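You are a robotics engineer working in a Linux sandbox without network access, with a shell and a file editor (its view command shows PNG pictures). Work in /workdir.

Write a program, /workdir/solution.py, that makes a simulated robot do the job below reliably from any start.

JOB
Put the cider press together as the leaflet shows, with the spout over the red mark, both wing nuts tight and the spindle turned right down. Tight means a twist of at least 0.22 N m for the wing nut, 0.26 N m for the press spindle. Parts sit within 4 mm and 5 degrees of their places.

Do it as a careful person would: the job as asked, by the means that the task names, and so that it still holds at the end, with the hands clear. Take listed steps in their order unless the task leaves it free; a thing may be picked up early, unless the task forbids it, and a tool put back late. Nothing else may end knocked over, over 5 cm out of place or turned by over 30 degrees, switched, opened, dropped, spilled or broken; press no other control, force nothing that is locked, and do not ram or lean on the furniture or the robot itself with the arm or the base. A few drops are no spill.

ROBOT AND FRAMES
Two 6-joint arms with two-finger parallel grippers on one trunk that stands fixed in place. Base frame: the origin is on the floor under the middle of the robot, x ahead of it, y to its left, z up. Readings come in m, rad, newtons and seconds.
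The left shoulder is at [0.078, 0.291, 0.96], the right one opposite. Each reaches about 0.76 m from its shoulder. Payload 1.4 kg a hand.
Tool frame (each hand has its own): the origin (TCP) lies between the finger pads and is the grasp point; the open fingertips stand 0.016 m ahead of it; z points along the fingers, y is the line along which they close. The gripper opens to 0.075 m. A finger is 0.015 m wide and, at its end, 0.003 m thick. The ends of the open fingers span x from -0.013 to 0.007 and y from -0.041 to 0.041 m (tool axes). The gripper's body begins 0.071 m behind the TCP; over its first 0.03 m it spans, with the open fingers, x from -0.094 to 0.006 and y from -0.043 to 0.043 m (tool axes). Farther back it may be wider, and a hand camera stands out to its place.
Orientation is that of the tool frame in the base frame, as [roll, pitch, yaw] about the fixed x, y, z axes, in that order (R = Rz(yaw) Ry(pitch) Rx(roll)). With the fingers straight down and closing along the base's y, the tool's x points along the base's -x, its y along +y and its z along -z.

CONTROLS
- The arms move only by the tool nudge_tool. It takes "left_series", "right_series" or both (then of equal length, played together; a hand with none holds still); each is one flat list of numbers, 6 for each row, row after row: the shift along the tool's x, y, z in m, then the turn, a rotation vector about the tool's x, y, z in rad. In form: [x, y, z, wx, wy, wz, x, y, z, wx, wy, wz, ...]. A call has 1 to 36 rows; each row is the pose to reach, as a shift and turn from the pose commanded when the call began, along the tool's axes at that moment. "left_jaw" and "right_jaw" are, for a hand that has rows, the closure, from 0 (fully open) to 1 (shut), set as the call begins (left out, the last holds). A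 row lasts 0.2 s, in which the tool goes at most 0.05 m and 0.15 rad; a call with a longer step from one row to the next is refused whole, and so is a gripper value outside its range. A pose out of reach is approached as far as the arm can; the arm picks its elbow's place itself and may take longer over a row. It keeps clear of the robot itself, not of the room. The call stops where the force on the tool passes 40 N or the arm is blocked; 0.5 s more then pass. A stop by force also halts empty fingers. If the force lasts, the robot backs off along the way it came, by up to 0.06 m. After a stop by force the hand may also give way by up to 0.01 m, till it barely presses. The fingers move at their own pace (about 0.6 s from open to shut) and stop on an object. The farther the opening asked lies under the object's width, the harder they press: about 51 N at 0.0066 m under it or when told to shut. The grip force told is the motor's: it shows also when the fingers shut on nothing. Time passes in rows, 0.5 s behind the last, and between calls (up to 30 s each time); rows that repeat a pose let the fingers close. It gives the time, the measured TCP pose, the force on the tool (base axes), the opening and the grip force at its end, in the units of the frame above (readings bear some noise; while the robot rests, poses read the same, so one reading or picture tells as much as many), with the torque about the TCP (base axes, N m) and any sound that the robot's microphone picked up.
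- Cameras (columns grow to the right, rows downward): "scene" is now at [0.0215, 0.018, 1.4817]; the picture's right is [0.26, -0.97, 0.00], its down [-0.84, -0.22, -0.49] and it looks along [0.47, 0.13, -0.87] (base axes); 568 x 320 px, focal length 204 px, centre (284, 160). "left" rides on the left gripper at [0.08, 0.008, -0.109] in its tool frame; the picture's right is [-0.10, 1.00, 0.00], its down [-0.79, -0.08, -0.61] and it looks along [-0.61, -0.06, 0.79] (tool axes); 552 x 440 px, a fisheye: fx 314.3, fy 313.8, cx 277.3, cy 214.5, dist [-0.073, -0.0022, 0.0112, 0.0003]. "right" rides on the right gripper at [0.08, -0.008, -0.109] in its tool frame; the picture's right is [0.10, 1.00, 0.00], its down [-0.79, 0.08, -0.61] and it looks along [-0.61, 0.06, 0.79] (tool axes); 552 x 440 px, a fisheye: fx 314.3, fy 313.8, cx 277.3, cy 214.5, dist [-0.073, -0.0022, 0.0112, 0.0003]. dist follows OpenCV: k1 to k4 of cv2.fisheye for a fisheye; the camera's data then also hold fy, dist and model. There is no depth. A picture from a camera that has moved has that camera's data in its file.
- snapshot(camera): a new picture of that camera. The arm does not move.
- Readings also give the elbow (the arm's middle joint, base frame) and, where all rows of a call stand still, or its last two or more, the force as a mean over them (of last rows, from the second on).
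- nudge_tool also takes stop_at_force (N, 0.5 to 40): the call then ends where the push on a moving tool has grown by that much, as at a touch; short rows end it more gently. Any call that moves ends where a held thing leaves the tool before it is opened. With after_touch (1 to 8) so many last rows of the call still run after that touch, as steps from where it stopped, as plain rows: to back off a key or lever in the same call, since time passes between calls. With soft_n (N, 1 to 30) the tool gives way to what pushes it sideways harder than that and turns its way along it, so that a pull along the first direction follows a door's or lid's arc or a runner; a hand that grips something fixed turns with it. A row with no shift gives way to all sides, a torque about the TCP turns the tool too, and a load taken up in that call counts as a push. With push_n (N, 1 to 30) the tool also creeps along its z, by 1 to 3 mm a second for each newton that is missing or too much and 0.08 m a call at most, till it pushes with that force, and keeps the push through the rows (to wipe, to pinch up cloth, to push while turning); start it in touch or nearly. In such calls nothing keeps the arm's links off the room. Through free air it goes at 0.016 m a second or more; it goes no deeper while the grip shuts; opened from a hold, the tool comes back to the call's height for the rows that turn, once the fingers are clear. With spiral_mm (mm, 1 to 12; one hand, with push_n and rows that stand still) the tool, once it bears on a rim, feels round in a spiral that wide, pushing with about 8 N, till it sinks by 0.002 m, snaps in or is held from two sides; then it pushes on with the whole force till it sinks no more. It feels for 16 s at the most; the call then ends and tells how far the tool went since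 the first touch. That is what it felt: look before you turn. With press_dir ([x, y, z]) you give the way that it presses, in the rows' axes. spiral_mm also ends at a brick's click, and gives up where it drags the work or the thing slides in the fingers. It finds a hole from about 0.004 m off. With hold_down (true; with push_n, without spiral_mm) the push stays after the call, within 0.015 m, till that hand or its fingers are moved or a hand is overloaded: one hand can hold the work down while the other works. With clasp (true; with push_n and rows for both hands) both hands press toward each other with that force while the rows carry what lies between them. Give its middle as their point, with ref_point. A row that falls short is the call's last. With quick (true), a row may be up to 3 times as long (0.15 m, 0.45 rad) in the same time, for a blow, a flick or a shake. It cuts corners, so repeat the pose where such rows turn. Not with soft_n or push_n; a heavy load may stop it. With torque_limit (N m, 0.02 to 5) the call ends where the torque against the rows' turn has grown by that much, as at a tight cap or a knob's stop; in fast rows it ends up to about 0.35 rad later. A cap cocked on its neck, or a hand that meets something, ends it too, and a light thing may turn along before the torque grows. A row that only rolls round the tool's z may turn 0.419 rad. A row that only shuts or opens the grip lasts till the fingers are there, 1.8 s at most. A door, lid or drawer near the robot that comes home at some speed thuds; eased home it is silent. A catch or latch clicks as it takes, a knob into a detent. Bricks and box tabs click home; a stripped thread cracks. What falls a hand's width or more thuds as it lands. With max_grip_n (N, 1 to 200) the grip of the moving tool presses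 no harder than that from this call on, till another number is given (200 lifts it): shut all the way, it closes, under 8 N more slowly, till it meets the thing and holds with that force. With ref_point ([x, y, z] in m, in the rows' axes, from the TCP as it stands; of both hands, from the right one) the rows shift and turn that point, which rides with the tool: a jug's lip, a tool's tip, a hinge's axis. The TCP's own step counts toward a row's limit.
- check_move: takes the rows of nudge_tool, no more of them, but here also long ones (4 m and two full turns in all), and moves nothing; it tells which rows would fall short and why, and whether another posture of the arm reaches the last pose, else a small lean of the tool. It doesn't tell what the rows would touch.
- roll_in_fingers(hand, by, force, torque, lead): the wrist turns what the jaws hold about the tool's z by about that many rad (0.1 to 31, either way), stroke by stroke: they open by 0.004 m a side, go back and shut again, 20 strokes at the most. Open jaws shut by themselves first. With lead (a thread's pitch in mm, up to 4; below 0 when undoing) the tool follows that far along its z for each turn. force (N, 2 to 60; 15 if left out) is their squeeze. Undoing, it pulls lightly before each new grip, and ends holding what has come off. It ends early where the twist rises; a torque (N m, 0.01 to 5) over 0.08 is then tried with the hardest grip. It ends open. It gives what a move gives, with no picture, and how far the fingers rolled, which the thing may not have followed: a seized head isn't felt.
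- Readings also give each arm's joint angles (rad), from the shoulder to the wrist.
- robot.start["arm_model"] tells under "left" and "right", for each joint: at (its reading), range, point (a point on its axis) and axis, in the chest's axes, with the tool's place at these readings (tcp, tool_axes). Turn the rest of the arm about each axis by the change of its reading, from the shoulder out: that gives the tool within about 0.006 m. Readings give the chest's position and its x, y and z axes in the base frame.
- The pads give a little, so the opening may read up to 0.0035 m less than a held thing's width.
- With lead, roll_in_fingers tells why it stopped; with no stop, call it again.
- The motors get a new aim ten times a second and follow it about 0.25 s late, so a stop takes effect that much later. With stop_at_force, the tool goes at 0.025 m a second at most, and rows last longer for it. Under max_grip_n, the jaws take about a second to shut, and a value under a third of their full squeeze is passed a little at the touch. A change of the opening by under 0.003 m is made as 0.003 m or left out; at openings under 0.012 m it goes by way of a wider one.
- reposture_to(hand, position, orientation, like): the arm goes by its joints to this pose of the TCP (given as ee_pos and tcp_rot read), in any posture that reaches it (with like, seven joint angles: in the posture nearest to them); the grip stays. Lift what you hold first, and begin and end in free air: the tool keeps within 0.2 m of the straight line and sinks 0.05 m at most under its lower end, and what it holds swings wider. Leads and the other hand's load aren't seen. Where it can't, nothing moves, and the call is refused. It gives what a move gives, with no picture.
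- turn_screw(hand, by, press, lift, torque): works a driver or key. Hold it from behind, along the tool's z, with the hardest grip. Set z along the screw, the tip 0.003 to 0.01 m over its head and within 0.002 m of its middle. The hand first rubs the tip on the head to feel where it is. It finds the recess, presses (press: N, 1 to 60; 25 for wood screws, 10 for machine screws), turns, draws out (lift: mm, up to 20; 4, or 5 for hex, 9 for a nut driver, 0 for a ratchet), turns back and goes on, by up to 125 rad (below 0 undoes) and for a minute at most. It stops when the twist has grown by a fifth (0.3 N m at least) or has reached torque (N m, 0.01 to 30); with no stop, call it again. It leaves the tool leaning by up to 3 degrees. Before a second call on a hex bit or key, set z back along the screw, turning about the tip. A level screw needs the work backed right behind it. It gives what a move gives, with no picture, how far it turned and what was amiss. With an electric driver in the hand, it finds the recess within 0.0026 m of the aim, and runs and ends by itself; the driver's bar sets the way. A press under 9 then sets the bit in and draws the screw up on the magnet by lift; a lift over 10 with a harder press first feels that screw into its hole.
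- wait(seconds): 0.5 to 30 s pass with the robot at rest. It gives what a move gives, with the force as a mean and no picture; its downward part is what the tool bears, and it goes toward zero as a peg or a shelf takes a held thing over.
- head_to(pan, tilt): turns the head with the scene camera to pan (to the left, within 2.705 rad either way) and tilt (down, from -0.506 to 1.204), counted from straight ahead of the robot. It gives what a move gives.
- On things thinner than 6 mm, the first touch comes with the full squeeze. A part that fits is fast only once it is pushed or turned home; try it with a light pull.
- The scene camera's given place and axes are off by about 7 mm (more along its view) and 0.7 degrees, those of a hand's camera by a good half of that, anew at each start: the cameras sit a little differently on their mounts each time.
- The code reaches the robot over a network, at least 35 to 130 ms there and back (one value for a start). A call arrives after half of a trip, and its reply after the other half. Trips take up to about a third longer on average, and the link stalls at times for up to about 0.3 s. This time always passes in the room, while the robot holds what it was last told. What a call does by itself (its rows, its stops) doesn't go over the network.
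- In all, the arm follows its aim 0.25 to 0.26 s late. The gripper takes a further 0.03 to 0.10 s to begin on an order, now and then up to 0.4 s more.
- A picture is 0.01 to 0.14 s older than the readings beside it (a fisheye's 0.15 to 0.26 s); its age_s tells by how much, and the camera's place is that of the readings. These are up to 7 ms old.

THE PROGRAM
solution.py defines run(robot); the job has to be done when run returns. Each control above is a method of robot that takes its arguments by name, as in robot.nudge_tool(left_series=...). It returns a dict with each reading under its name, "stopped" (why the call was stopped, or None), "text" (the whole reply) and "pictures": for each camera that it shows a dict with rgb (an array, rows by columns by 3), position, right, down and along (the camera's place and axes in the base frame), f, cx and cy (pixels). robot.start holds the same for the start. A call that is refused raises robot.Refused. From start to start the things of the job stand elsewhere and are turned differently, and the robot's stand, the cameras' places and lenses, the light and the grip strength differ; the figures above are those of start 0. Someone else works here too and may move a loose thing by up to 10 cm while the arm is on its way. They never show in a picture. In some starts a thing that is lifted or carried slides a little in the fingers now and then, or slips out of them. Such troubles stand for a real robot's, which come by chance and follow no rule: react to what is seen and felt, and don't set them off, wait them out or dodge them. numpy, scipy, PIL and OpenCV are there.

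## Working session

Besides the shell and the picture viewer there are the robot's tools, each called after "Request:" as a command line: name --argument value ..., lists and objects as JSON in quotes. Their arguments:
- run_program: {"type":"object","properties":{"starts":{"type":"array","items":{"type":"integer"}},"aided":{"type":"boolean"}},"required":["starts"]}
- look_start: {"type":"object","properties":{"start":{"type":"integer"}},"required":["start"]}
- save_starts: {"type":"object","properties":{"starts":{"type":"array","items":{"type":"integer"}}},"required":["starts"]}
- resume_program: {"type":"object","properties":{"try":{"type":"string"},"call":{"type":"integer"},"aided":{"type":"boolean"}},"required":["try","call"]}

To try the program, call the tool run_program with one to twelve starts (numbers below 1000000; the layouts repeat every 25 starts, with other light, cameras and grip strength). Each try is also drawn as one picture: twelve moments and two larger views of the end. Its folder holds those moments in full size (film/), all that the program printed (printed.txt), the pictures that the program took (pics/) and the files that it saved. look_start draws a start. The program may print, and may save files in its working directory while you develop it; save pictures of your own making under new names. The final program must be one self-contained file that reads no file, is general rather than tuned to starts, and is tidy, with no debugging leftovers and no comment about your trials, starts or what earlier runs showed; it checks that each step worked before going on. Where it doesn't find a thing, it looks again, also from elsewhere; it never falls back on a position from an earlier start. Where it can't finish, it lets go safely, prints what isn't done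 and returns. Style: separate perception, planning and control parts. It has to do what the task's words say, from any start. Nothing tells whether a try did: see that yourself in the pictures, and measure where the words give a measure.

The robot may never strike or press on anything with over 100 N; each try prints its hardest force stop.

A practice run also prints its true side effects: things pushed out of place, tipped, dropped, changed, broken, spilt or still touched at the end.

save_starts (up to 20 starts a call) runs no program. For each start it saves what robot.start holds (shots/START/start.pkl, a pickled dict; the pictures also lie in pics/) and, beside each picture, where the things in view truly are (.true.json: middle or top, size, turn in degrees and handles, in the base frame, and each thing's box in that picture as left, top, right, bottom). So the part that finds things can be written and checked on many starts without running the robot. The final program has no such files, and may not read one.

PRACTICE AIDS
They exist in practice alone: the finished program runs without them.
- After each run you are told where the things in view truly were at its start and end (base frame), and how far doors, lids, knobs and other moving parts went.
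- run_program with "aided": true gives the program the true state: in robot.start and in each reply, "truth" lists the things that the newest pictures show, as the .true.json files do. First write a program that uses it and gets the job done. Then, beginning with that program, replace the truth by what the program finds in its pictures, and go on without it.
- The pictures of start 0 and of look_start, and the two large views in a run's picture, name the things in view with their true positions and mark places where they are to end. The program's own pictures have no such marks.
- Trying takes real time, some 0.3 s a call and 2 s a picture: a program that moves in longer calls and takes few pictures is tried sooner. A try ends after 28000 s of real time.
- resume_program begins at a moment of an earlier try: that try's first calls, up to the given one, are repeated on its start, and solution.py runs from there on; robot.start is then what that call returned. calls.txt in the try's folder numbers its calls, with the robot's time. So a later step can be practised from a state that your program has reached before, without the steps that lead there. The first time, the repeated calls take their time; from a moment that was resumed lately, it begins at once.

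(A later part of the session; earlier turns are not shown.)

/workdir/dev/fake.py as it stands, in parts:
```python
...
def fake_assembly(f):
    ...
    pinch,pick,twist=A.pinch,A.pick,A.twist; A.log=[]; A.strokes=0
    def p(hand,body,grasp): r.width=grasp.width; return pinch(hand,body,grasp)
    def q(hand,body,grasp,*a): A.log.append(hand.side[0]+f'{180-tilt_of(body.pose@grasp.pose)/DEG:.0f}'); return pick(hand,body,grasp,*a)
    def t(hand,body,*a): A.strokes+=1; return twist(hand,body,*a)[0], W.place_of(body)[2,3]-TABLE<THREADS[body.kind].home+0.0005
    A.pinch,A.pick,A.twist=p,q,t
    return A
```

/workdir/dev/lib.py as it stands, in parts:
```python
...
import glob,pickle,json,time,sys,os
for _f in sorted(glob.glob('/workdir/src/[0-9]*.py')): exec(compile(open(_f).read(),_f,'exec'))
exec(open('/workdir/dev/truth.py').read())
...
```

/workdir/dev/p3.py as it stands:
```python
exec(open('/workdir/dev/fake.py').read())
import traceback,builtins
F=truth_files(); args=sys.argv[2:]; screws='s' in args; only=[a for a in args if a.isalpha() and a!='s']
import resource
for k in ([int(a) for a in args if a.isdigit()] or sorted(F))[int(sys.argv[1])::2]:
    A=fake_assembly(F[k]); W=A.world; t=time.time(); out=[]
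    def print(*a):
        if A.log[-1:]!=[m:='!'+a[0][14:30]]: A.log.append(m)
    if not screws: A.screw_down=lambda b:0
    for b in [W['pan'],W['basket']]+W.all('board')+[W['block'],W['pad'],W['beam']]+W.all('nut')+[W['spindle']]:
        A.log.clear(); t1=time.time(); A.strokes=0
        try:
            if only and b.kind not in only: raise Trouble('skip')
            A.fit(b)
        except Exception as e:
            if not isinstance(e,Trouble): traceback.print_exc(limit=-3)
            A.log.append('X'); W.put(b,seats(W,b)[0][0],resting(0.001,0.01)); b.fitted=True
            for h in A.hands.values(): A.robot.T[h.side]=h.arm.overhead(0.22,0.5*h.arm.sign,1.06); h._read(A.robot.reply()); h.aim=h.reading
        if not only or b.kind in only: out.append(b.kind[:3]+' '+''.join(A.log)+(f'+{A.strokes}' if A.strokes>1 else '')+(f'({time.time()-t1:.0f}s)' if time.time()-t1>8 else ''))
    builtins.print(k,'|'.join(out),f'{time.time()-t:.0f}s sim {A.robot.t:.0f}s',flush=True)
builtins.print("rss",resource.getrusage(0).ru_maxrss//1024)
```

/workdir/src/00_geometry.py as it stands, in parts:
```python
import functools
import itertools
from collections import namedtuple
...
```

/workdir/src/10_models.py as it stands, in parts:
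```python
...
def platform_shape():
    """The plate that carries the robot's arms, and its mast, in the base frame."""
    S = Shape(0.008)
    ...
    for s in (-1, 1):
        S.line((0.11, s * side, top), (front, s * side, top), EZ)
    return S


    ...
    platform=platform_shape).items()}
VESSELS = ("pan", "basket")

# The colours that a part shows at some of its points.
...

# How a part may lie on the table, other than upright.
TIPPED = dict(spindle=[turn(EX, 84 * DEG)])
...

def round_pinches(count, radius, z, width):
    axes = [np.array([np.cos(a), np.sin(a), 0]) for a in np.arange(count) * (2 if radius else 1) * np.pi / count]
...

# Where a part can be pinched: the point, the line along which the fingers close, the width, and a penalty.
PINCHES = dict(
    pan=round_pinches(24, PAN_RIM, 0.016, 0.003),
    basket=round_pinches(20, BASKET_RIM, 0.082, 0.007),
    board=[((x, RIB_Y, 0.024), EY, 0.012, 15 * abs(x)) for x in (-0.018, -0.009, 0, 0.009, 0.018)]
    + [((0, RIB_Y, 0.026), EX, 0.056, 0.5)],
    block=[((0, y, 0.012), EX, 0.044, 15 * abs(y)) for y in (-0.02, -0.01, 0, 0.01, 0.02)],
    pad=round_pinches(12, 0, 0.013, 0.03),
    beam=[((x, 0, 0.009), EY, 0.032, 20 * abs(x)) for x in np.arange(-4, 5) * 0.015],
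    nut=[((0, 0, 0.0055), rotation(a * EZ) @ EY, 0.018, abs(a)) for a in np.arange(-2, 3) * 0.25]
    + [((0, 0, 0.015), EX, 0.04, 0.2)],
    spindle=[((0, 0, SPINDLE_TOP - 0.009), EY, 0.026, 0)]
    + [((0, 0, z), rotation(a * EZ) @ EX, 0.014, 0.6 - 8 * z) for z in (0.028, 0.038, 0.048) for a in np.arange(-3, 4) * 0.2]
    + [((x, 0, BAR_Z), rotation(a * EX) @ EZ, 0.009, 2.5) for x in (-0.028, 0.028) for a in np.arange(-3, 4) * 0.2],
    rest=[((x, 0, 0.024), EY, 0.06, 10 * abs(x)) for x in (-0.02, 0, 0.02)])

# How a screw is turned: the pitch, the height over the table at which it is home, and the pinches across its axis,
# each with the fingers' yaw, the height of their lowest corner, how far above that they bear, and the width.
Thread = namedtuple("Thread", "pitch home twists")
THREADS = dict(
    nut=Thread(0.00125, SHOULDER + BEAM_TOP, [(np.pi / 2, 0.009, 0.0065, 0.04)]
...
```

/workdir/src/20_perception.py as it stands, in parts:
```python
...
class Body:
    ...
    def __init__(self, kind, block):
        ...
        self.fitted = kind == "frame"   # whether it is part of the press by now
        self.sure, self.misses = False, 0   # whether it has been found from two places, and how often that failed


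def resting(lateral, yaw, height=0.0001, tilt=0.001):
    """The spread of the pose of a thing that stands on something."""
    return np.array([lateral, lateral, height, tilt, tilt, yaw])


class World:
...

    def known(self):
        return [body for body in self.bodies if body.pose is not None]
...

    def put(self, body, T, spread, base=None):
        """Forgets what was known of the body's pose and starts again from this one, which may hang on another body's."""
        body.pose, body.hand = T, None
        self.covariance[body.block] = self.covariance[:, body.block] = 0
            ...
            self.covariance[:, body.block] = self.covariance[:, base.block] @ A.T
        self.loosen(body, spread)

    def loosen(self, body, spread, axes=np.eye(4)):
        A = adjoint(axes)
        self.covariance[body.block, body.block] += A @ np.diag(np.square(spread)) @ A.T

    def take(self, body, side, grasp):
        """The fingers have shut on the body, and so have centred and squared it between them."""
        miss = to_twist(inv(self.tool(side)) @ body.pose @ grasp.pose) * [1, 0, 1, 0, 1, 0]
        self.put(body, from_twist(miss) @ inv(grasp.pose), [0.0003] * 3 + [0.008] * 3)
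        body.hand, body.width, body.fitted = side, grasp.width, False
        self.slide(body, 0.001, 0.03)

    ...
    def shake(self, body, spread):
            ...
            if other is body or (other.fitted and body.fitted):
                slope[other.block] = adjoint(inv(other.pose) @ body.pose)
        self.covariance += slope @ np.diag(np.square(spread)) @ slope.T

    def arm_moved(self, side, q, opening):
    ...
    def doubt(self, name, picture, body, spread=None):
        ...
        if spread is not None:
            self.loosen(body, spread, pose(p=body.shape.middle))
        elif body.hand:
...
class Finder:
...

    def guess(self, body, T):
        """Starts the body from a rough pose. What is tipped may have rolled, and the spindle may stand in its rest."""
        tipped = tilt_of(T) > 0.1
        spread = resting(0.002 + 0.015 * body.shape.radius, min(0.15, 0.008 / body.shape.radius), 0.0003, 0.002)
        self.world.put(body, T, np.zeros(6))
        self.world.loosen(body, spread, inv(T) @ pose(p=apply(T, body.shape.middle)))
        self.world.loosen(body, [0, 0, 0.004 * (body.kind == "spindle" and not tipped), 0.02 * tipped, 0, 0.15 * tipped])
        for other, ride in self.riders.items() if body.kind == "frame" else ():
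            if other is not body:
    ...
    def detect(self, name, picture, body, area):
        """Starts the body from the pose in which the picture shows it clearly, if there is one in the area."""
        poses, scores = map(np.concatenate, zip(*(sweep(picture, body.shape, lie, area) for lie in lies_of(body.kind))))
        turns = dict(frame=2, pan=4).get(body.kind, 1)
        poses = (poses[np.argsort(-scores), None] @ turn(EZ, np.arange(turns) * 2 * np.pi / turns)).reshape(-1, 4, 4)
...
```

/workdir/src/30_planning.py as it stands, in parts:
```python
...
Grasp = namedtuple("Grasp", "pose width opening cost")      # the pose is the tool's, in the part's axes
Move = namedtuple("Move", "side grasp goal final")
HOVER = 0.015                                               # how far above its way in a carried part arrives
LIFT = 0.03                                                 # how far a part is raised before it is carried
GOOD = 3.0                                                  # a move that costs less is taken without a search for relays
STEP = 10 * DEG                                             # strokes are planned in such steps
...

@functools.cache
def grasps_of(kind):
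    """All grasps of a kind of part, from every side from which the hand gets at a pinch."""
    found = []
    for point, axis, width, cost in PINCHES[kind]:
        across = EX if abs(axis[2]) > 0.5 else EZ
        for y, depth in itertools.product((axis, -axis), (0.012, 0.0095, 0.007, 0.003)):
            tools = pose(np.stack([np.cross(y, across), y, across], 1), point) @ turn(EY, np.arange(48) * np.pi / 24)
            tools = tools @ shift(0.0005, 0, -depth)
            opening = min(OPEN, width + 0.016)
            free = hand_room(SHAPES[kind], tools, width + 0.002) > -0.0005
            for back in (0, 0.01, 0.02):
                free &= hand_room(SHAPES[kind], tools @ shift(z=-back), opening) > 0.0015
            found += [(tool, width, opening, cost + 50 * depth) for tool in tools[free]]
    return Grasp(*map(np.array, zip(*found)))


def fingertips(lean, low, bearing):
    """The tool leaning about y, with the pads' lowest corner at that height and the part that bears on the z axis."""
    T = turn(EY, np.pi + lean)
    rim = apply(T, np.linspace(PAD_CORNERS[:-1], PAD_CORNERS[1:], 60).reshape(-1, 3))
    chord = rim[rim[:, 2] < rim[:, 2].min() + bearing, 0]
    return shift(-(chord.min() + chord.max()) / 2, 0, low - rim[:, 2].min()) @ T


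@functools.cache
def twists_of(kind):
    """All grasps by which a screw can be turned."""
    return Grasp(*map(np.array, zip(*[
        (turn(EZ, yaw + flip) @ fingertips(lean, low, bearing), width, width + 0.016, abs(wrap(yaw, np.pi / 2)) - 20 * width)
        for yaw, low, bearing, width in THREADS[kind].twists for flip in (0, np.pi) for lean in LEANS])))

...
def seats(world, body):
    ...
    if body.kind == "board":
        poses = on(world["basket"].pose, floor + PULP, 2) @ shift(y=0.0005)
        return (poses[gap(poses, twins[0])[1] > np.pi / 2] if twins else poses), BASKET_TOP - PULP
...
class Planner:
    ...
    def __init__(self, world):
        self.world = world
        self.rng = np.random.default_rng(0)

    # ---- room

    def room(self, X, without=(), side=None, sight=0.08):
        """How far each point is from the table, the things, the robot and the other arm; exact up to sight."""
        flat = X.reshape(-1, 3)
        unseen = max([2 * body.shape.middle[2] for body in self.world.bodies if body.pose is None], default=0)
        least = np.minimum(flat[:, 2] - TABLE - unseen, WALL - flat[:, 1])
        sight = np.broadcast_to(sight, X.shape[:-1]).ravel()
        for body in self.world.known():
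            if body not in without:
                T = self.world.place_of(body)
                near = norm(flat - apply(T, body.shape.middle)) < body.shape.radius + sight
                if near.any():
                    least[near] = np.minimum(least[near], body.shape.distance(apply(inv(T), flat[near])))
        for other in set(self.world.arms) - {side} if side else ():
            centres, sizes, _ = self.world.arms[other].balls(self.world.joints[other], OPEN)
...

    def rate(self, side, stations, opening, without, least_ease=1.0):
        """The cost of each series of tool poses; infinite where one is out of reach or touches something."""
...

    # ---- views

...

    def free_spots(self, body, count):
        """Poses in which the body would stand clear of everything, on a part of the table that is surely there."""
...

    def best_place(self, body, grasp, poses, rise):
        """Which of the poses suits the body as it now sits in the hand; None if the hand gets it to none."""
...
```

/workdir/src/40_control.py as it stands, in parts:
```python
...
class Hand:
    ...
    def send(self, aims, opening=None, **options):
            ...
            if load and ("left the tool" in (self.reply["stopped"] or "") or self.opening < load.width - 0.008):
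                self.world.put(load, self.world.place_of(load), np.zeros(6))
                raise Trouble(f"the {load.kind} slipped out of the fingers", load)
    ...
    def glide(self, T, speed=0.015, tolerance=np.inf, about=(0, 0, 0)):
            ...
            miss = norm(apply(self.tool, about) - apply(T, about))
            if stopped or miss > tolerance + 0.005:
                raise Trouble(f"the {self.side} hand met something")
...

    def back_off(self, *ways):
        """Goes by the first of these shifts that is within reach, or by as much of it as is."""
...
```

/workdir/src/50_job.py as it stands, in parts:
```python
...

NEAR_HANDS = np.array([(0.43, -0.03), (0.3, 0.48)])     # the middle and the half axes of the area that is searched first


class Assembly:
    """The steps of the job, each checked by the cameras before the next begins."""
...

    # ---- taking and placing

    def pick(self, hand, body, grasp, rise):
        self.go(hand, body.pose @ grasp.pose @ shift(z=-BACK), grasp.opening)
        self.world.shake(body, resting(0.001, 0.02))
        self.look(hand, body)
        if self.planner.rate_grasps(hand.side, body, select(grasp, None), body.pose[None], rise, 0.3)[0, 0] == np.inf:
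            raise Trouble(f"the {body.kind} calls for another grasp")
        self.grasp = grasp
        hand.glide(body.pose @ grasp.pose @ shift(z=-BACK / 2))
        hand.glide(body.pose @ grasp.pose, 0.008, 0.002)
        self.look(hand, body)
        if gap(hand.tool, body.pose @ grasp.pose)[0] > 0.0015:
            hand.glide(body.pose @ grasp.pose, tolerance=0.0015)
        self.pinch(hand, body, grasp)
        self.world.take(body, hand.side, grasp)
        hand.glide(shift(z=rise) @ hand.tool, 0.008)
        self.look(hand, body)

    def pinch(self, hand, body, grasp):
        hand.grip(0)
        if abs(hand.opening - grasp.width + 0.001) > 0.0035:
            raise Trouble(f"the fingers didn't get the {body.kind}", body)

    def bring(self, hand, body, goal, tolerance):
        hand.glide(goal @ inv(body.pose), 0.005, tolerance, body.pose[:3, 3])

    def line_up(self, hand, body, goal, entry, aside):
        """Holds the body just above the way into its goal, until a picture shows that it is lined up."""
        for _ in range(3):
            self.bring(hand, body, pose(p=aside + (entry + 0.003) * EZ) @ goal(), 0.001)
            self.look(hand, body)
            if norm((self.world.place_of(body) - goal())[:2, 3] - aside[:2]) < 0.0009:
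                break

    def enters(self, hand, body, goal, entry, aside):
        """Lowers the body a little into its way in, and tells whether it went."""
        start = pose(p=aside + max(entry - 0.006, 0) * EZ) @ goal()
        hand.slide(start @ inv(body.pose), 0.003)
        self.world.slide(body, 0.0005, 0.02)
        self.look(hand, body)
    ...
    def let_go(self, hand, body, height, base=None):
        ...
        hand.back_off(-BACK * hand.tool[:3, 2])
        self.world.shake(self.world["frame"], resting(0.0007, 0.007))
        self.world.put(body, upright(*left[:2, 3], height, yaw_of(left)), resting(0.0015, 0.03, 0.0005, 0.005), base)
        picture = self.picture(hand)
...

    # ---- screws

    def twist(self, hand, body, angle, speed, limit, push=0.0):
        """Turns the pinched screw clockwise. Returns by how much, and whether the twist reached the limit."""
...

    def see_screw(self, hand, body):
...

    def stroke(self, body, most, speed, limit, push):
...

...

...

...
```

```bash
cd /workdir && cat > /tmp/p.py <<'E'
import re
def sub(f,a,b,n=1):
    s=open(f).read(); assert s.count(a)>=1,(f,a[:60]); assert n!=1 or s.count(a)==1,(f,a[:60],s.count(a)); open(f,'w').write(s.replace(a,b))
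def between(f,a,b,new):
    s=open(f).read(); i=s.index(a); j=s.index(b,i) if b else len(s); open(f,'w').write(s[:i]+new+s[j:])
G,M,P,L,C,J=['/workdir/src/'+n for n in ('00_geometry.py','10_models.py','20_perception.py','30_planning.py','40_control.py','50_job.py')]
E
cp /tmp/p.py dev/edit.py; cat > /tmp/e1.py <<'E'
exec(open('/workdir/dev/edit.py').read())
sub(G,"import functools\n","import contextlib\nimport functools\n")
# ---- models
sub(M,'''    """The plate that carries the robot's arms, and its mast, in the base frame."""''','''    """The plate that carries the robot's arms, with their feet and the mast, in the base frame."""''')
sub(M,'''        S.line((0.11, s * side, top), (front, s * side, top), EZ)
''','''        S.line((0.11, s * side, top), (front, s * side, top), EZ)
        S.cylinder(0.065, top, 1.05, shift(0.06, s * 0.3), ends=(False, False), outline=False)
''')
sub(M,'''VESSELS = ("pan", "basket")
''','''ORDER = ("pan", "basket", "board", "block", "pad", "beam", "nut", "spindle")      # as in the leaflet
STACK, VESSELS = ORDER[:5], ORDER[:2]
''')
between(M,"# How a part may lie on the table","def round_pinches",'''# How a part may come to lie on the table, other than upright.
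TIPPED = dict(spindle=[84 * DEG], nut=[90 * DEG, 122.5 * DEG], pad=[90 * DEG])


def lies_of(kind):
    """The poses in which a part can lie on the plane z = 0, with its middle over the origin; the upright one first."""
    shape = SHAPES[kind]
    return np.array([shift(*-apply(T, shape.middle)[:2], -min(apply(T, shape.samples[:, 0])[:, 2].min(), 0)) @ T
                     for T in turn(EX, np.array([0] + TIPPED.get(kind, [])))])


''')
between(M,"# Where a part can be pinched","# How a screw is turned",'''# Where a part can be pinched: the point, the line along which the fingers close, the width, and a penalty.
# A LOOSE pinch doesn't hold the part true enough to fit it, and a WEAK one only serves to drag it.
LOOSE, WEAK = 2.0, 5.0
PINCHES = dict(
    pan=round_pinches(24, PAN_RIM, 0.016, 0.003),
    basket=round_pinches(20, BASKET_RIM, 0.082, 0.007),
    board=[((x, RIB_Y, 0.024), EY, 0.012, 15 * abs(x)) for x in (-0.018, -0.009, 0, 0.009, 0.018)]
    + [((0, RIB_Y, 0.026), EX, 0.056, 0.5)],
    block=[((0, y, 0.012), EX, 0.044, 15 * abs(y)) for y in (-0.02, -0.01, 0, 0.01, 0.02)]
    + [((0, y, 0.014), EX, 0.044, LOOSE) for y in (-0.028, 0.028)],
    pad=round_pinches(12, 0, 0.016, 0.03),
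    beam=[((x, 0, 0.009), EY, 0.032, 20 * abs(x) if abs(x) < 0.05 else WEAK) for x in np.arange(-7, 8) * 0.015],
    nut=[((0, 0, 0.0055), rotation(a * EZ) @ EY, 0.018, abs(a)) for a in np.arange(-2, 3) * 0.25]
    + [((0, 0, 0.015), EX, 0.04, 0.2)],
    spindle=[((0, 0, SPINDLE_TOP - 0.009), EY, 0.026, 0)]
    + [((0, 0, z), rotation(a * EZ) @ EX, 0.014, 0.6 - 8 * z if z > 0.02 else WEAK)
       for z in (0.008, 0.018, 0.028, 0.038, 0.048) for a in np.arange(-3, 4) * 0.2]
    + [((x, 0, BAR_Z), rotation(a * EX) @ EZ, 0.009, LOOSE) for x in (-0.028, 0.028) for a in np.arange(-3, 4) * 0.2])

''')
# ---- perception
sub(P,'''        self.sure, self.misses = False, 0   # whether it has been found from two places, and how often that failed
''','''        self.sure, self.misses = False, 0   # whether it has been found from two places, and how often that failed
        self.may_be_tipped = kind == "spindle"

    @property
    def level_axes(self):
        """The base frame's axes at the middle of the thing, which lies at rest."""
        return pose(p=apply(self.pose, self.shape.middle))
''')
sub(P,'''    def known(self):''','''    def parts(self):
        return [body for kind in ORDER for body in self.all(kind)]

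    def known(self):''')
sub(P,'''    def put(self, body, T, spread, base=None):
        """Forgets what was known of the body's pose and starts again from this one, which may hang on another body's."""
''','''    def put(self, body, T, spread=np.zeros(6), base=None):
        """Forgets what was known of the body's pose and starts again from this one, which may hang on another body's."""
''')
sub(P,'''        self.loosen(body, spread)

    def loosen(self, body, spread, axes=np.eye(4)):
        A = adjoint(axes)
''','''        self.loosen(body, spread)

    def lay(self, body, T, spread, base=None):
        """Puts the body at rest. If it lies tipped, it may also have rolled."""
        self.put(body, T, spread, base)
        self.loosen(body, np.array([0, 0, 0, 0.02, 0, 0.15]) * (tilt_of(T) > 0.5), np.eye(4))

    def loosen(self, body, spread, axes=None):
        """Adds to the spread of the body's pose: in level axes, or in others that are given in the body's own."""
        A = adjoint(inv(body.pose) @ body.level_axes if axes is None else axes)
''')
sub(P,'''adjoint(inv(other.pose) @ body.pose)
        self.covariance += slope @ np.diag(np.square(spread)) @ slope.T
''','''adjoint(inv(other.pose) @ body.level_axes)
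        self.covariance += slope @ np.diag(np.square(spread)) @ slope.T

    def jostle(self, lateral):
        """Allows for a shift of the press, and for one that large of each part that lies loose in it."""
        self.shake(self["frame"], resting(0.0007, 0.007))
        for body in self.known():
            if body.fitted and body.kind in STACK:
                self.loosen(body, resting(lateral, 0.5 * lateral / body.shape.radius + 0.005 * (body.kind == "block")))
''')
sub(P,"self.loosen(body, spread, pose(p=body.shape.middle))","self.loosen(body, spread)")
between(P,"    def guess(self, body, T):","        for other, ride in self.riders.items() if",'''    def guess(self, body, T):
        """Starts the body from a rough pose. An upright spindle may stand higher, in its rest."""
        height = 0.004 if body.kind == "spindle" and tilt_of(T) < 0.5 else 0.0003
        self.world.lay(body, T, resting(0.002 + 0.015 * body.shape.radius, min(0.15, 0.008 / body.shape.radius), height, 0.002))
''')
sub(P,'''        poses, scores = map(np.concatenate, zip(*(sweep(picture, body.shape, lie, area) for lie in lies_of(body.kind))))
''','''        lies = lies_of(body.kind)[:None if body.may_be_tipped else 1]
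        poses, scores = map(np.concatenate, zip(*(sweep(picture, body.shape, lie, area) for lie in lies)))
''')
# ---- planning
sub(L,'''GOOD = 3.0 ''','''HOP = 0.048                                                 # how far a hauled part is raised to pass over others
GOOD = 3.0 ''')
between(L,"@functools.cache\ndef grasps_of","def fingertips",'''@functools.cache
def pinches_of(kind):
    """One grasp for each pinch and each way round of the fingers, with the TCP at the pinch."""
    found = []
    for (point, axis, width, cost), sign in itertools.product(PINCHES[kind], (1, -1)):
        y, z = sign * axis, EX if abs(axis[2]) > 0.5 else EZ
        found.append((pose(np.stack([np.cross(y, z), y, z], 1), point), width, width, cost))
    return Grasp(*map(np.array, zip(*found)))


def varied(pinches, swing, depth, gape, tilt=0.0, twist=0.0):
    """Grasps that come from that side, end that far behind the pinch, open that much wider, and are that much askew."""
    skew = np.hypot(tilt, twist)
    tools = pinches.pose @ turn(EY, swing) @ turn(EX, tilt) @ turn(EZ, twist) @ shift(0.0005, 0, -depth)
    return Grasp(tools, pinches.width, np.minimum(pinches.width + gape + 0.03 * skew, OPEN),
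                 pinches.cost + 50 * depth + 40 * (0.016 - gape) + 2 * skew)


@functools.cache
def grasps_of(kind):
    """All grasps that hold a kind of part true, from every side from which the hand gets at a pinch."""
    pinches = pinches_of(kind)
    index, swing, depth = map(np.array, zip(*itertools.product(
        np.flatnonzero(pinches.cost < LOOSE), np.arange(48) * np.pi / 24, (0.012, 0.0095, 0.007, 0.003))))
    grasps = varied(select(pinches, index), swing, depth, 0.016)
    for back, gape, room in ((0, 0.002, -0.0005), (0, 0.016, 0.0015), (0.01, 0.016, 0.0015), (0.02, 0.016, 0.0015)):
        grasps = select(grasps, hand_room(SHAPES[kind], grasps.pose @ shift(z=-back), grasps.width + gape) > room)
    return grasps


''')
sub(L,'''        poses = on(world["basket"].pose, floor + PULP, 2) @ shift(y=0.0005)''','''        poses = on((frame + world["basket"].pose) / 2, floor + PULP, 2) @ shift(y=0.0004)''')
sub(L,'''        self.rng = np.random.default_rng(0)

    # ---- room''','''        self.rng = np.random.default_rng(0)
        self.shunned = []       # tool poses at which a step went wrong

    @contextlib.contextmanager
    def at_turn_of(self, body):
        """Makes the world look as it will when all the parts before this one are in the press."""
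        parts = self.world.parts()
        earlier = {other: other.pose for other in parts[:parts.index(body)] if not other.fitted}
        try:
            for other in earlier:
                other.pose, other.fitted = seats(self.world, other)[0][0], True
            yield
        finally:
            for other, T in earlier.items():
                other.pose, other.fitted = T, False

    # ---- room''')
between(L,"    def rate(self, side, stations","    # ---- views",'''    def body_room(self, body, poses):
        """How far the body would be from the other things at each of the poses."""
        points = apply(poses, body.shape.bulk)
        points[..., 2] = np.maximum(points[..., 2], TABLE + 0.012)
        return self.room(points, [body], sight=0.04, floor=0.0).min(-1)

    def judge(self, side, stations, opening, without):
        """For each series of tool poses: how many times the room that it needs the arm has, and what they cost."""
        arm, (ease, cost) = self.world.arms[side], np.full((2, len(stations)), [[-np.inf], [np.inf]])
        left = np.flatnonzero(stations[:, 0, 2, 2] < 0.1)
        for count in (1, None):
            left = left[arm.ideal_joints(stations[left, :count])[1].min(1) > -0.04] if len(left) else left
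        if len(left):
            q, margin = arm.joints(stations[left], 1)
            reached = margin.min(1) > 0.01
            left, q, margin = left[reached], q[reached], margin.min(1)[reached]
        if len(left):
            centres, radii, tools = arm.balls(q, np.broadcast_to(opening, len(stations))[left, None])
            needed = 0.0007 + 0.05 * np.maximum(norm(centres - tools[..., None, :3, 3]) - 0.02, 0)
            free = ((self.room(centres, without, None, radii + 0.03) - radii) / needed).min((1, 2))
            sight_line = np.multiply.outer((0.2, 0.35, 0.5, 0.65), self.world.mounts[side][:3, 3])
            blind = self.room(apply(tools, sight_line), without, None, 0.01).min((1, 2)) < 0.006
            ease[left] = np.minimum(free, margin / 0.06)
            cost[left] = 1 / np.clip(free, 0.1, 5) + 0.03 / margin + 0.4 * (np.pi - tilt_of(tools[:, 0])) ** 2 + 3 * blind
            for T in self.shunned:
                distance, angle = gap(tools[:, 0], T)
                cost[left] += (distance < 0.07) & (angle < 0.4)
        return ease, cost

    def rate(self, side, stations, opening, without, least_ease=1.0):
        """The cost of each series of tool poses; infinite where one is out of reach or touches something."""
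        ease, cost = self.judge(side, stations, opening, without)
        return np.where(ease > least_ease, cost, np.inf)

''')
sub(L,"def room(self, X, without=(), side=None, sight=0.08):","def room(self, X, without=(), side=None, sight=0.08, floor=TABLE):")
sub(L,"flat[:, 2] - TABLE - unseen","flat[:, 2] - floor - unseen")
between(L,"    def free_spots(self","    def best_place(",'''    def on_table(self, body, poses):
        """Whether the body would lie on a part of the table that is surely there."""
        table = self.world.table()
        return (apply(poses, body.shape.bulk)[..., :2] @ table[:, :2].T + table[:, 2]).max((-2, -1)) < 0

    def free_spots(self, body, count):
        """Poses in which the body would lie clear of everything."""
        lies = lies_of(body.kind)[:None if body.kind == "spindle" or tilt_of(self.world.place_of(body)) > 0.5 else 1]
        lies = np.vstack([lies, lies[1:] @ turn(EZ, np.pi)])
        x, y, yaw = self.rng.uniform([0.24, -0.3, -np.pi], [0.6, 0.5, np.pi], (3000, 3)).T
        poses = upright(x, y, TABLE, yaw) @ self.rng.choice(lies, len(x))
        poses = poses[self.on_table(body, poses)]
        free = np.minimum(self.body_room(body, poses), 0.04)
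        order = np.argsort(-free + self.rng.uniform(0, 0.015, len(free)))
        return poses[order[free[order] > 0.012][:count]]

    def prospects(self, body, spots):
        """For each spot, the cost of taking the body on from there; if nothing will do, the nearer spots cost less."""
        with self.at_turn_of(body):
            grasps, (goals, entry) = grasps_of(body.kind), seats(self.world, body)
            few = select(grasps, self.rng.permutation(len(grasps.cost))[:12000 // len(goals)])
            onward = {side: self.shortlist(few, self.rate_grasps(side, body, few, goals, entry + HOVER).min(0) + few.cost, 60)
                      for side in self.world.arms}
            cost = self.best_move(body, onward, spots, LIFT)[0]
            if cost.min() > 2 * GOOD:
                anyhow = dict.fromkeys(self.world.arms, self.shortlist(few, few.cost + GOOD, 150))
                cost = np.minimum(cost, self.best_move(body, anyhow, spots, LIFT)[0])
        middles = apply(spots, body.shape.middle)[:, 0]
        return np.minimum(cost, 20 * (1 + np.min([norm(middles - arm.base) for arm in self.world.arms.values()], 0)))

    def picks(self, body, rise=LIFT):
        """For each hand, the cost of taking the body up by each of its grasps."""
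        grasps = grasps_of(body.kind)
        return {side: self.rate_grasps(side, body, grasps, body.pose[None], rise)[0] + grasps.cost for side in self.world.arms}

    def transfer(self, body):
        """The next move of the body: straight to a seat, or to a spot from which it gets there. None if there is none."""
        grasps, (goals, entry) = grasps_of(body.kind), seats(self.world, body)
        here = self.picks(body, entry + HOVER if body.fitted else LIFT)
        picks = {side: self.shortlist(grasps, cost, 4000 // len(goals)) for side, cost in here.items()}
        costs, moves = self.best_move(body, picks, goals, entry + HOVER)
        best, move = costs.min(), moves[costs.argmin()]
        move = move and move._replace(final=True)
        if best < GOOD or not np.isfinite(list(here.values())).any():
            return move
        spots = self.free_spots(body, 200)
        first, moves = self.best_move(body, {side: self.shortlist(grasps, cost, 60) for side, cost in here.items()}, spots, LIFT)
        usable = np.flatnonzero(np.isfinite(first))
        total = 0.3 * first[usable] + self.prospects(body, spots[usable]) + 0.5 if len(usable) else [np.inf]
        return moves[usable[np.argmin(total)]] if np.min(total) < best else move

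''')
sub(L,'''    # ---- screws

    def runs(''','''    # ---- hauls: short ways in a loose grasp, for things that lie badly

    def loose_grasps(self, side, body, least_ease=1.0):
        """Grasps, askew ones too, into which the hand comes down from straight above; the best first."""
        pinches, arm, count = pinches_of(body.kind), self.world.arms[side], 80000
        low, high = np.array([(-4, 0.003, 0.009, -0.4, -0.4), (4, 0.013, 0.016, 0.4, 0.4)])
        index, draws = self.rng.integers(len(pinches.cost), size=count), self.rng.uniform(low, high, (count, 5))
        draws[:, 3:] *= self.rng.random((count, 1))
        tools = body.pose @ varied(select(pinches, index), *draws.T).pose
        best = np.flatnonzero((tools[:, 2, 2] < -0.3) & (arm.ideal_joints(tools)[1] > 0))[:2500]
        for scatter in (0, 0.1, 0.04, 0.02):
            index, draws = index[best], draws[best]
            draws = np.clip(draws + scatter * self.rng.normal(0, [1.2, 0.02, 0.02, 0.8, 0.8], draws.shape), low, high)
            grasps = varied(select(pinches, index), *draws.T)
            if not len(index):
                return grasps
            ease, cost = self.judge(side, shift(z=np.array([0, 0.012, LIFT])) @ (body.pose @ grasps.pose)[:, None], grasps.opening, [])
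            ease = np.minimum(ease, 2 + hand_room(body.shape, grasps.pose, grasps.opening - 0.006) / 0.0005)
            order = np.argsort(0.3 * np.minimum(cost + grasps.cost, 20) - np.minimum(ease, 2))
            best = order[:40].repeat(15)
        return select(grasps, order[ease[order] > least_ease][:60])

    def barred(self, body):
        """Whether the hands will hardly get at the body once its turn has come."""
        with self.at_turn_of(body):
            return not (np.isfinite(list(self.picks(body).values())).any()
                        or any(len(self.loose_grasps(side, body, 1.5).cost) for side in self.world.arms))

    def hauls(self, side, body, count=1500):
        """Ways by which a hand can drag the body, or hop it, to a free spot; with the grasps and the costs."""
        grasps = self.loose_grasps(side, body)
        if not len(grasps.cost):
            return []
        grasps = select(grasps, self.rng.integers(len(grasps.cost), size=count))
        x, y, yaw = self.rng.uniform([-0.15, -0.15, -1.2], [0.05, 0.15, 1.2], (count, 3)).T[..., None] * np.r_[0, 0:1:9j, 1]
        rise = np.where((grasps.cost < WEAK) & (self.rng.random(count) < 0.6), HOP, 0.002)
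        ways = body.level_axes @ upright(x, y, np.outer(rise, np.r_[0, [1] * 9, 0]), yaw) @ inv(body.level_axes)
        tools = ways @ (body.pose @ grasps.pose)[:, None]
        cost = self.rate(side, np.hstack([tools, shift(z=LIFT) @ tools[:, -1:]]), grasps.opening, [body])
        cost += 0.5 * grasps.cost + 5 * np.hypot(x, y)[:, -1] + 0.5 * np.abs(yaw[:, -1])
        good = np.flatnonzero(np.isfinite(cost) & self.on_table(body, ways[:, -1] @ body.pose))[:400]
        room = self.body_room(body, ways[good] @ body.pose) if len(good) else np.zeros((0, 1))
        good = good[(room.min(1) > np.minimum(room[:, 0] - 0.001, 0.004)) & (room[:, -1] > 0.008)][:80]
        return [(Haul(side, select(grasps, i), ways[i]), cost[i]) for i in good]

    def haul(self, body):
        """The haul that leaves the body best placed; None if there is none."""
        found = [entry for side in self.world.arms for entry in self.hauls(side, body)]
        if not found:
            return None
        hauls, costs = zip(*found)
        return hauls[np.argmin(0.5 * np.array(costs) + self.prospects(body, np.array([h.way[-1] for h in hauls]) @ body.pose))]

    def nudge(self, body, goal):
        """The haul that shifts a part of the press to a pose close by; None if there is none."""
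        found = [(grasps.cost[0], Haul(side, select(grasps, 0), np.array([np.eye(4), goal @ inv(body.pose)])))
                 for side in self.world.arms for grasps in [self.loose_grasps(side, body, 1.5)] if len(grasps.cost)]
        return min(found, key=lambda entry: entry[0])[1] if found else None

    # ---- screws

    def runs(''')
sub(L,'''Move = namedtuple("Move", "side grasp goal final")
''','''Move = namedtuple("Move", "side grasp goal final")
Haul = namedtuple("Haul", "side grasp way")                 # the way is a series of motions from where the part lies
''')
# ---- control
sub(C,"self.world.put(load, self.world.place_of(load), np.zeros(6))","self.world.put(load, self.world.place_of(load))")
sub(C,"if stopped or miss > tolerance + 0.005:","if stopped or min(miss, gap(self.tool, T)[0]) > tolerance + 0.005:")
sub(C,'''    def back_off(''','''    def release(self, opening):
        """Stops pressing on what the held thing touches, so that the hand doesn't jump, and opens."""
        self.send([self.reading] * 2)
        self.grip(opening)

    def back_off(''')
E
python3 /tmp/e1.py && cat > /tmp/e2.py <<'E'
exec(open('/workdir/dev/edit.py').read())
between(J,"    # ---- taking and placing","    def bring(",'''    # ---- taking and placing

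    def reach_for(self, hand, body, grasp, approach):
        """Takes the open hand to the body; approach(share) is its pose with that share of the way in still to go."""
        self.go(hand, approach(1), grasp.opening)
        self.world.shake(body, resting(0.001, 0.02))
        self.look(hand, body)
        if self.planner.rate(hand.side, approach(np.array([0, 0.5]))[None], grasp.opening, [body], 0.3)[0] == np.inf:
            raise Trouble(f"the {body.kind} calls for another grasp")
        self.grasp = grasp
        hand.glide(approach(0.5))
        hand.glide(approach(0), 0.008, 0.002)
        self.look(hand, body)
        if gap(hand.tool, approach(0))[0] > 0.0015:
            hand.glide(approach(0), tolerance=0.0015)

    def pinch(self, hand, body, grasp, play=0.0035):
        hand.grip(0)
        if abs(hand.opening - grasp.width + 0.001) > play:
            raise Trouble(f"the fingers didn't get the {body.kind}", body)

    def pick(self, hand, body, grasp):
        rise = seats(self.world, body)[1] + HOVER if body.fitted else LIFT
        self.reach_for(hand, body, grasp, lambda share: body.pose @ grasp.pose @ shift(z=-BACK * share))
        self.pinch(hand, body, grasp)
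        self.world.take(body, hand.side, grasp)
        hand.glide(shift(z=rise) @ hand.tool, 0.008)
        self.look(hand, body)

    def haul(self, body, haul):
        """Takes the body a short way as it lies, along with what lies on it."""
        hand, grasp, parts = self.use(haul.side), haul.grasp, self.world.parts()
        self.reach_for(hand, body, grasp, lambda share: shift(z=LIFT * share) @ body.pose @ grasp.pose)
        self.pinch(hand, body, grasp, 0.0035 + 0.15 * grasp.width)
        before = hand.tool
        hand.follow(np.vstack([between(A, B, np.arange(1, 5) / 4) for A, B in itertools.pairwise(haul.way @ before)]), 0.01)
        moved = hand.tool @ inv(before)
        moved = upright(*apply(moved, body.level_axes[:3, 3])[:2], body.level_axes[2, 3], yaw_of(moved)) @ inv(body.level_axes)
        hand.release(grasp.opening)
        hand.back_off(LIFT * EZ)
        self.grasp = None
        riders = [other for other in parts[parts.index(body) + 1:] if body.fitted and other.fitted and other.kind in STACK]
        for other in [body] + riders:
            self.world.lay(other, moved @ other.pose, resting(0.002, 0.05))
        self.look(hand, body)

''')
between(J,"    def line_up(",'    # ---- screws','''    def line_up(self, hand, body, goal, height, aside=np.zeros(3)):
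        """Holds the body that far above its goal, until a picture shows that it is lined up."""
        for _ in range(5):
            self.bring(hand, body, pose(p=aside + height * EZ) @ goal(), 0.001)
            self.look(hand, body)
            if norm((self.world.place_of(body) - goal())[:2, 3] - aside[:2]) < 0.0009:
                break

    def enters(self, hand, body, goal, entry, aside):
        """Lowers the body a little into its way in, a board also past the other one, and tells whether it went."""
        start = pose(p=aside + max(entry - (0.0095 if body.kind == "board" else 0.006), 0) * EZ) @ goal()
        hand.slide(start @ inv(body.pose), 0.003)
        self.world.slide(body, 0.0005, 0.02)
        self.look(hand, body)
        ends = apply(self.world.place_of(body), body.shape.bulk) - apply(start, body.shape.bulk)
        return ends[:, 2].max() < 0.0035

    def seat(self, hand, body):
        """Brings the held body into the press. Tells whether the hand can reach its seat as it holds it."""
        frame = self.world["frame"]
        for attempt in range(4):
            poses, entry = seats(self.world, body)
            index = self.planner.best_place(body, self.grasp, poses, entry + HOVER)
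            if index is None:
                return False

            def goal():
                return seats(self.world, body)[0][index] @ turn(EZ, -CREEP * (body.kind == "block"))

            self.go(hand, shift(z=entry + HOVER) @ goal() @ inv(body.pose))
            self.world.slide(body, 0.0005, 0.015)
            self.look(hand, body, frame)
            aside = 0.0008 * bool(attempt) * apply(turn(EZ, 2.1 * attempt), EX)
            self.line_up(hand, body, goal, entry + 0.003, aside)
            if entry < 0.004 or self.enters(hand, body, goal, entry, aside):
                break
            hand.glide(shift(z=HOVER) @ hand.tool, 0.005)
            self.world.jostle(0.001)
            self.look(hand, body, frame)
        else:
            return False
        if body.kind in ("pan", "basket", "board"):
            self.line_up(hand, body, goal, 0.002)
        hand.slide(shift(z=-0.0025 if body.kind in THREADS else -0.0015) @ goal() @ inv(body.pose), 0.005)
        rest = goal()
        if body.kind in THREADS:
            run = self.planner.runs(hand.side, body, held_as(body, self.grasp), plumb(self.world.place_of(body)), np.pi)[0][0]
            if run > STEP:
                rest = rest @ screwed(body.kind, self.twist(hand, body, run, 0.025, self.SNUG, 0.002)[0])
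        self.let_go(hand, body, rest, frame)
        return True

    def set_aside(self, hand, body, spot=None):
        """Lays the held body on the table, at the given spot if the hand gets it there."""
        if spot is None or self.planner.best_place(body, self.grasp, spot[None], LIFT) is None:
            spots = self.planner.free_spots(body, 300)
            index = self.planner.best_place(body, self.grasp, spots, LIFT)
            if index is None:
                raise Trouble(f"no place to put the {body.kind} down")
            spot = spots[index]
        self.go(hand, shift(z=LIFT) @ spot @ inv(body.pose))
        self.look(hand, body)
        hand.glide(shift(z=0.004) @ spot @ inv(body.pose), 0.008)
        hand.slide(shift(z=-0.0015) @ spot @ inv(body.pose), 0.005)
        self.let_go(hand, body, spot)

    def let_go(self, hand, body, rest, base=None):
        """Opens the fingers, draws them back, and looks whether the body has come to rest as it should or lies askew."""
        world, left = self.world, self.world.place_of(body)
        world.put(body, left)
        hand.release(self.grasp.opening)
        hand.back_off(-BACK * hand.tool[:3, 2])
        world.jostle(0.0007 if base else 0.0)
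        picture = self.picture(hand)
        if base and body.kind in THREADS:
            self.find_on_thread(hand, picture, body, rest, np.zeros(1))
        else:
            world.lay(body, shift(*(left - rest)[:2, 3]) @ rest, resting(0.0015, 0.03, 0.0005, 0.005), base)
        world.doubt(hand.side, picture, body, [0.003, 0.003, 0.003, 0.1, 0.1, 0.05])
        for other in world.parts() if base else ():
            if other.fitted and other.kind in STACK:
                world.doubt(hand.side, picture, other, resting(0.002, 0.002 / other.shape.radius))
        body.fitted, self.grasp = base is not None, None
        self.look(hand, body, *([base] if base else []), picture=picture)

    def strays(self, body, distance):
        """Whether the body lies farther than that from its seat, or too high, tilted or turned."""
        miss = to_twist(inv(nearest_seat(self.world, body)) @ body.pose)
        return norm(miss[:2]) > distance or miss[2] > 0.002 or norm(miss[3:5]) > 0.06 or abs(miss[5]) > 0.058

    def sits(self, body):
        """Whether the body was seen in its seat."""
        return body.fitted and body.support is not None and not self.strays(body, 0.0022)

    def carry(self, body):
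        """One move of the body: into the press if it can be had so, or else to a spot from which it can."""
        move = self.planner.transfer(body)
        if move is None:
            haul = None if body.fitted else self.planner.haul(body)
            if haul is None:
                raise Trouble(f"no hand gets at the {body.kind}")
            return self.haul(body, haul)
        hand = self.use(move.side)
        self.pick(hand, body, move.grasp)
        if not (move.final and self.seat(hand, body)):
            self.set_aside(hand, body, None if move.final else move.goal)

''')
between(J,"    def see_screw(","    def stroke(",'''    def find_on_thread(self, hand, picture, body, likely, turns):
        """Starts a screw from its likely pose, or from another height and one of these turns if that fits better."""
        heights = np.arange(likely[2, 3], TABLE + THREADS[body.kind].home - 0.002, -0.003)
        poses = [upright(*likely[:2, 3], z, yaw_of(likely) + angle) for z in heights for angle in turns]
        self.world.choose(hand.side, picture, body, poses or [likely], resting(0.0006, 0.1, 0.0012, 0.005), self.world["frame"])

    def see_screw(self, hand, body):
        """Looks at a screw on its thread; if it isn't turned as expected, tries all the ways it could be."""
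        picture = self.picture(hand)
        self.world.observe(hand.side, picture, [self.world["frame"]])
        if body.support is not None and body.support < World.AGREES + 0.1:
            self.find_on_thread(hand, picture, body, nearest_seat(self.world, body), np.arange(10) * np.pi / 10)
            self.look(hand, body, picture=picture)

''')
sub(J,'''        self.world.shake(self.world["frame"], resting(0.0007, 0.007))
        return turned''','''        self.world.jostle(0.00005)
        return turned''')
between(J,"    def screw_down(","    # ---- the whole",'''    def screw_down(self, body):
        """Turns the screw till it is home and holds against the full twist. Tells whether it does."""
        thread, total, snug = THREADS[body.kind], 0.0, False
        most = 2 * np.pi * (3 + (body.pose[2, 3] - TABLE - thread.home) / thread.pitch)
        for _ in range(80):
            if snug:
                turned, firm = self.stroke(body, 0.9, 0.008, self.TIGHT, 0.0)
            else:
                turned, firm = self.stroke(body, 3.4, 0.035, self.SNUG, 0.0025 if total < 7 else 0.0005)
            total += turned
            if snug and firm and body.pose[2, 3] - TABLE < thread.home + 0.003:
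                return True
            snug = firm
            if total > most and not firm:
                return False
        raise Trouble(f"the {body.kind} doesn't get tight")

''')
between(J,"    def recover(",'    def withdraw(','''    def recover(self):
        """Frees the hands, and finds what is lost."""
        self.free_hands()
        lost = [body for body in self.world.known() if not body.sure]
        if lost:
            around = lost[0].pose[:3, 3]
            for body in lost:
                self.finder.forget(body)
            self.survey(around, 0.13)
        elif not all(body.sure for body in self.world.bodies):
            self.survey(*NEAR_HANDS)

    def keep_at(self, task, body):
        """Takes the task up again and again, clearing up after each trouble, till it tells that it is done."""
        self.planner.shunned.clear()
        for _ in range(12):
            try:
                self.recover()
                if task(body):
                    return
            except Trouble as trouble:
                print(f"Trying again: {trouble}.")
                self.planner.shunned.append(self.hands[self.busy].tool)
                for lost in trouble.lost:
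                    lost.may_be_tipped |= lost is self.handled
                    lost.sure = False
        raise Trouble(f"the {body.kind} didn't get into its place")

    def fit(self, body):
        """Brings the part into its seat, and tightens a screw. One that has missed its thread is put on anew."""
        if not self.sits(body):
            self.carry(body)
        if self.sits(body) and body.kind in THREADS and not self.screw_down(body):
            self.carry(body)
            return False
        return self.sits(body) or body.tight

    def fetch(self, body):
        """Hauls a later part nearer, if a hand gets at it now."""
        haul = self.planner.haul(body)
        if haul:
            self.haul(body, haul)
        return True

    def straighten(self, body):
        """Shifts a part of the stack back into its seat, if it has been moved and a hand gets at it."""
        goal = nearest_seat(self.world, body) @ turn(EZ, -0.5 * CREEP * (body.kind == "block"))
        haul = self.planner.nudge(body, goal) if self.strays(body, 0.003) else None
        if haul:
            self.haul(body, haul)
        return haul is None

''')
between(J,"    def build(self):","def run(robot)",'''    def build(self):
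        parts = self.world.parts()
        steps = list(parts)
        try:
            self.get_ready()
            self.survey(*NEAR_HANDS, ["right"] * 3 + ["left"] * 3)
            self.world.table()
            barred = steps[1:]
            while steps:
                barred = [body for body in barred if body is not steps[0] and self.planner.barred(body)]
                for body in barred:
                    self.keep_at(self.fetch, body)
                for body in parts:
                    if body.fitted and body.kind in STRAIGHTENED.get(steps[0].kind, ()):
                        self.keep_at(self.straighten, body)
                self.keep_at(self.fit, steps[0])
                steps.pop(0)
            print("The press is put together, and both nuts and the spindle are tight.")
        except Trouble as trouble:
            print(f"Giving up: {trouble}. Not done: {', '.join(body.kind for body in steps)}.")
        self.withdraw()


''')
sub(J,'''that is searched first
''','''that is searched first
CREEP = 2.2 * DEG       # the block is laid this far clockwise, as it creeps the other way under the pad
STRAIGHTENED = dict(board=["basket"], block=["basket", "board"], beam=["block"], spindle=["block"])     # before which step
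''')
between(J,'''        if self.sits(body) and body.kind in THREADS and not''','''    def fetch(''','''        if not self.sits(body):
            return False
        if body.kind not in THREADS or self.screw_down(body):
            return True
        self.carry(body)
        return False

''')
sub(J,'''                    lost.may_be_tipped |= lost is self.handled
''','')
sub(P,'''        body.hand, body.width, body.fitted = side, grasp.width, False
''','''        body.hand, body.width, body.fitted, body.may_be_tipped = side, grasp.width, False, True
''')
sub(J,'''        riders = [other for other in parts[parts.index(body) + 1:] if body.fitted and other.fitted and other.kind in STACK]
''','''        riders = [other for other in parts if body.fitted and other.fitted and other.kind in STACK[STACK.index(body.kind) + 1:]]
''')
E
python3 /tmp/e2.py && python3 - <<'E'
exec(open('/workdir/dev/edit.py').read())
sub('/workdir/dev/fake.py',"    A.pinch,A.pick,A.twist=p,q,t\n","""    def h(body,hl):
        D=hl.way[-1]; m=apply(body.pose,body.shape.middle); A.log.append(f"H{hl.side[0]}{body.kind[:2]}w{hl.grasp.width*1e3:.0f}c{hl.grasp.cost:.1f}{'^' if hl.way[1,2,3]>0.01 else '_'}{norm(apply(D,m)-m)*100:.0f}/{yaw_of(D)/DEG:.0f} "); return haul(body,hl)
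    haul=A.haul; A.pinch,A.pick,A.twist,A.haul=p,q,t,h; W.choose=lambda n,p,b,poses,sp,base=None: W.put(b,poses[0],sp,base)
""")
sub('/workdir/dev/fake.py',"def p(hand,body,grasp): r.width=grasp.width; return pinch(hand,body,grasp)","def p(hand,body,grasp,*a): r.width=grasp.width; return pinch(hand,body,grasp,*a)")
open('/workdir/dev/p3.py','w').write('''exec(open('/workdir/dev/fake.py').read())
import traceback,builtins,resource
F=truth_files(); args=sys.argv[2:]; screws='s' in args; only=[a for a in args if a.isalpha() and a!='s']
for k in ([int(a) for a in args if a.isdigit()] or sorted(F))[int(sys.argv[1])::2]:
    A=fake_assembly(F[k]); W=A.world; t=time.time(); out=[]; A.get_ready=lambda:0; A.survey=lambda *a:0
    def print(*a):
        if A.log[-1:]!=[m:='!'+a[0][14:40]] and 'together' not in a[0]: A.log.append(m)
    if not screws: A.screw_down=lambda b:True
    keep=A.keep_at
    def keep_at(task,b):
        A.log.clear(); t1=time.time(); A.strokes=0
        try:
            if only and b.kind not in only and task==A.fit: raise Trouble('skip')
            keep(task,b)
        except Exception as e:
            if not isinstance(e,Trouble): traceback.print_exc(limit=-3)
            A.log.append('X'); W.put(b,seats(W,b)[0][0],resting(0.001,0.01)); b.fitted=True
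            for h in A.hands.values(): A.robot.T[h.side]=h.arm.overhead(0.22,0.5*h.arm.sign,1.06); h._read(A.robot.reply()); h.aim=h.reading
        if (not only or b.kind in only) and task!=A.straighten: out.append((b.kind[:3] if task==A.fit else 'early')+' '+''.join(A.log)+(f'+{A.strokes}' if A.strokes>1 else '')+(f'({time.time()-t1:.0f}s)' if time.time()-t1>8 else ''))
    A.keep_at=keep_at; A.build()
    builtins.print(k,'|'.join(out),f'{time.time()-t:.0f}s sim {A.robot.t:.0f}s',flush=True)
builtins.print("rss",resource.getrusage(0).ru_maxrss//1024)
''')
E
./build.sh && ./par.sh dev/p3.py spindle 2 11 5 10 15 22
```

```text
2 early |early |early Hlspw14c6.1_14/-1 |spi l44r16(12s) 34s sim 80s
5 spi Hlspw9c2.7^10/35 l18l17(12s) 16s sim 71s
15 spi l28r16 7s sim 62s
rss 280
11 early Hlspw9c3.0^9/-61 |spi l45l16 16s sim 73s
10 spi r36l39 9s sim 60s
22 spi Hlspw9c3.0^11/-24 Hlspw14c1.0^15/22 l2(16s) 22s sim 64s
rss 362
```

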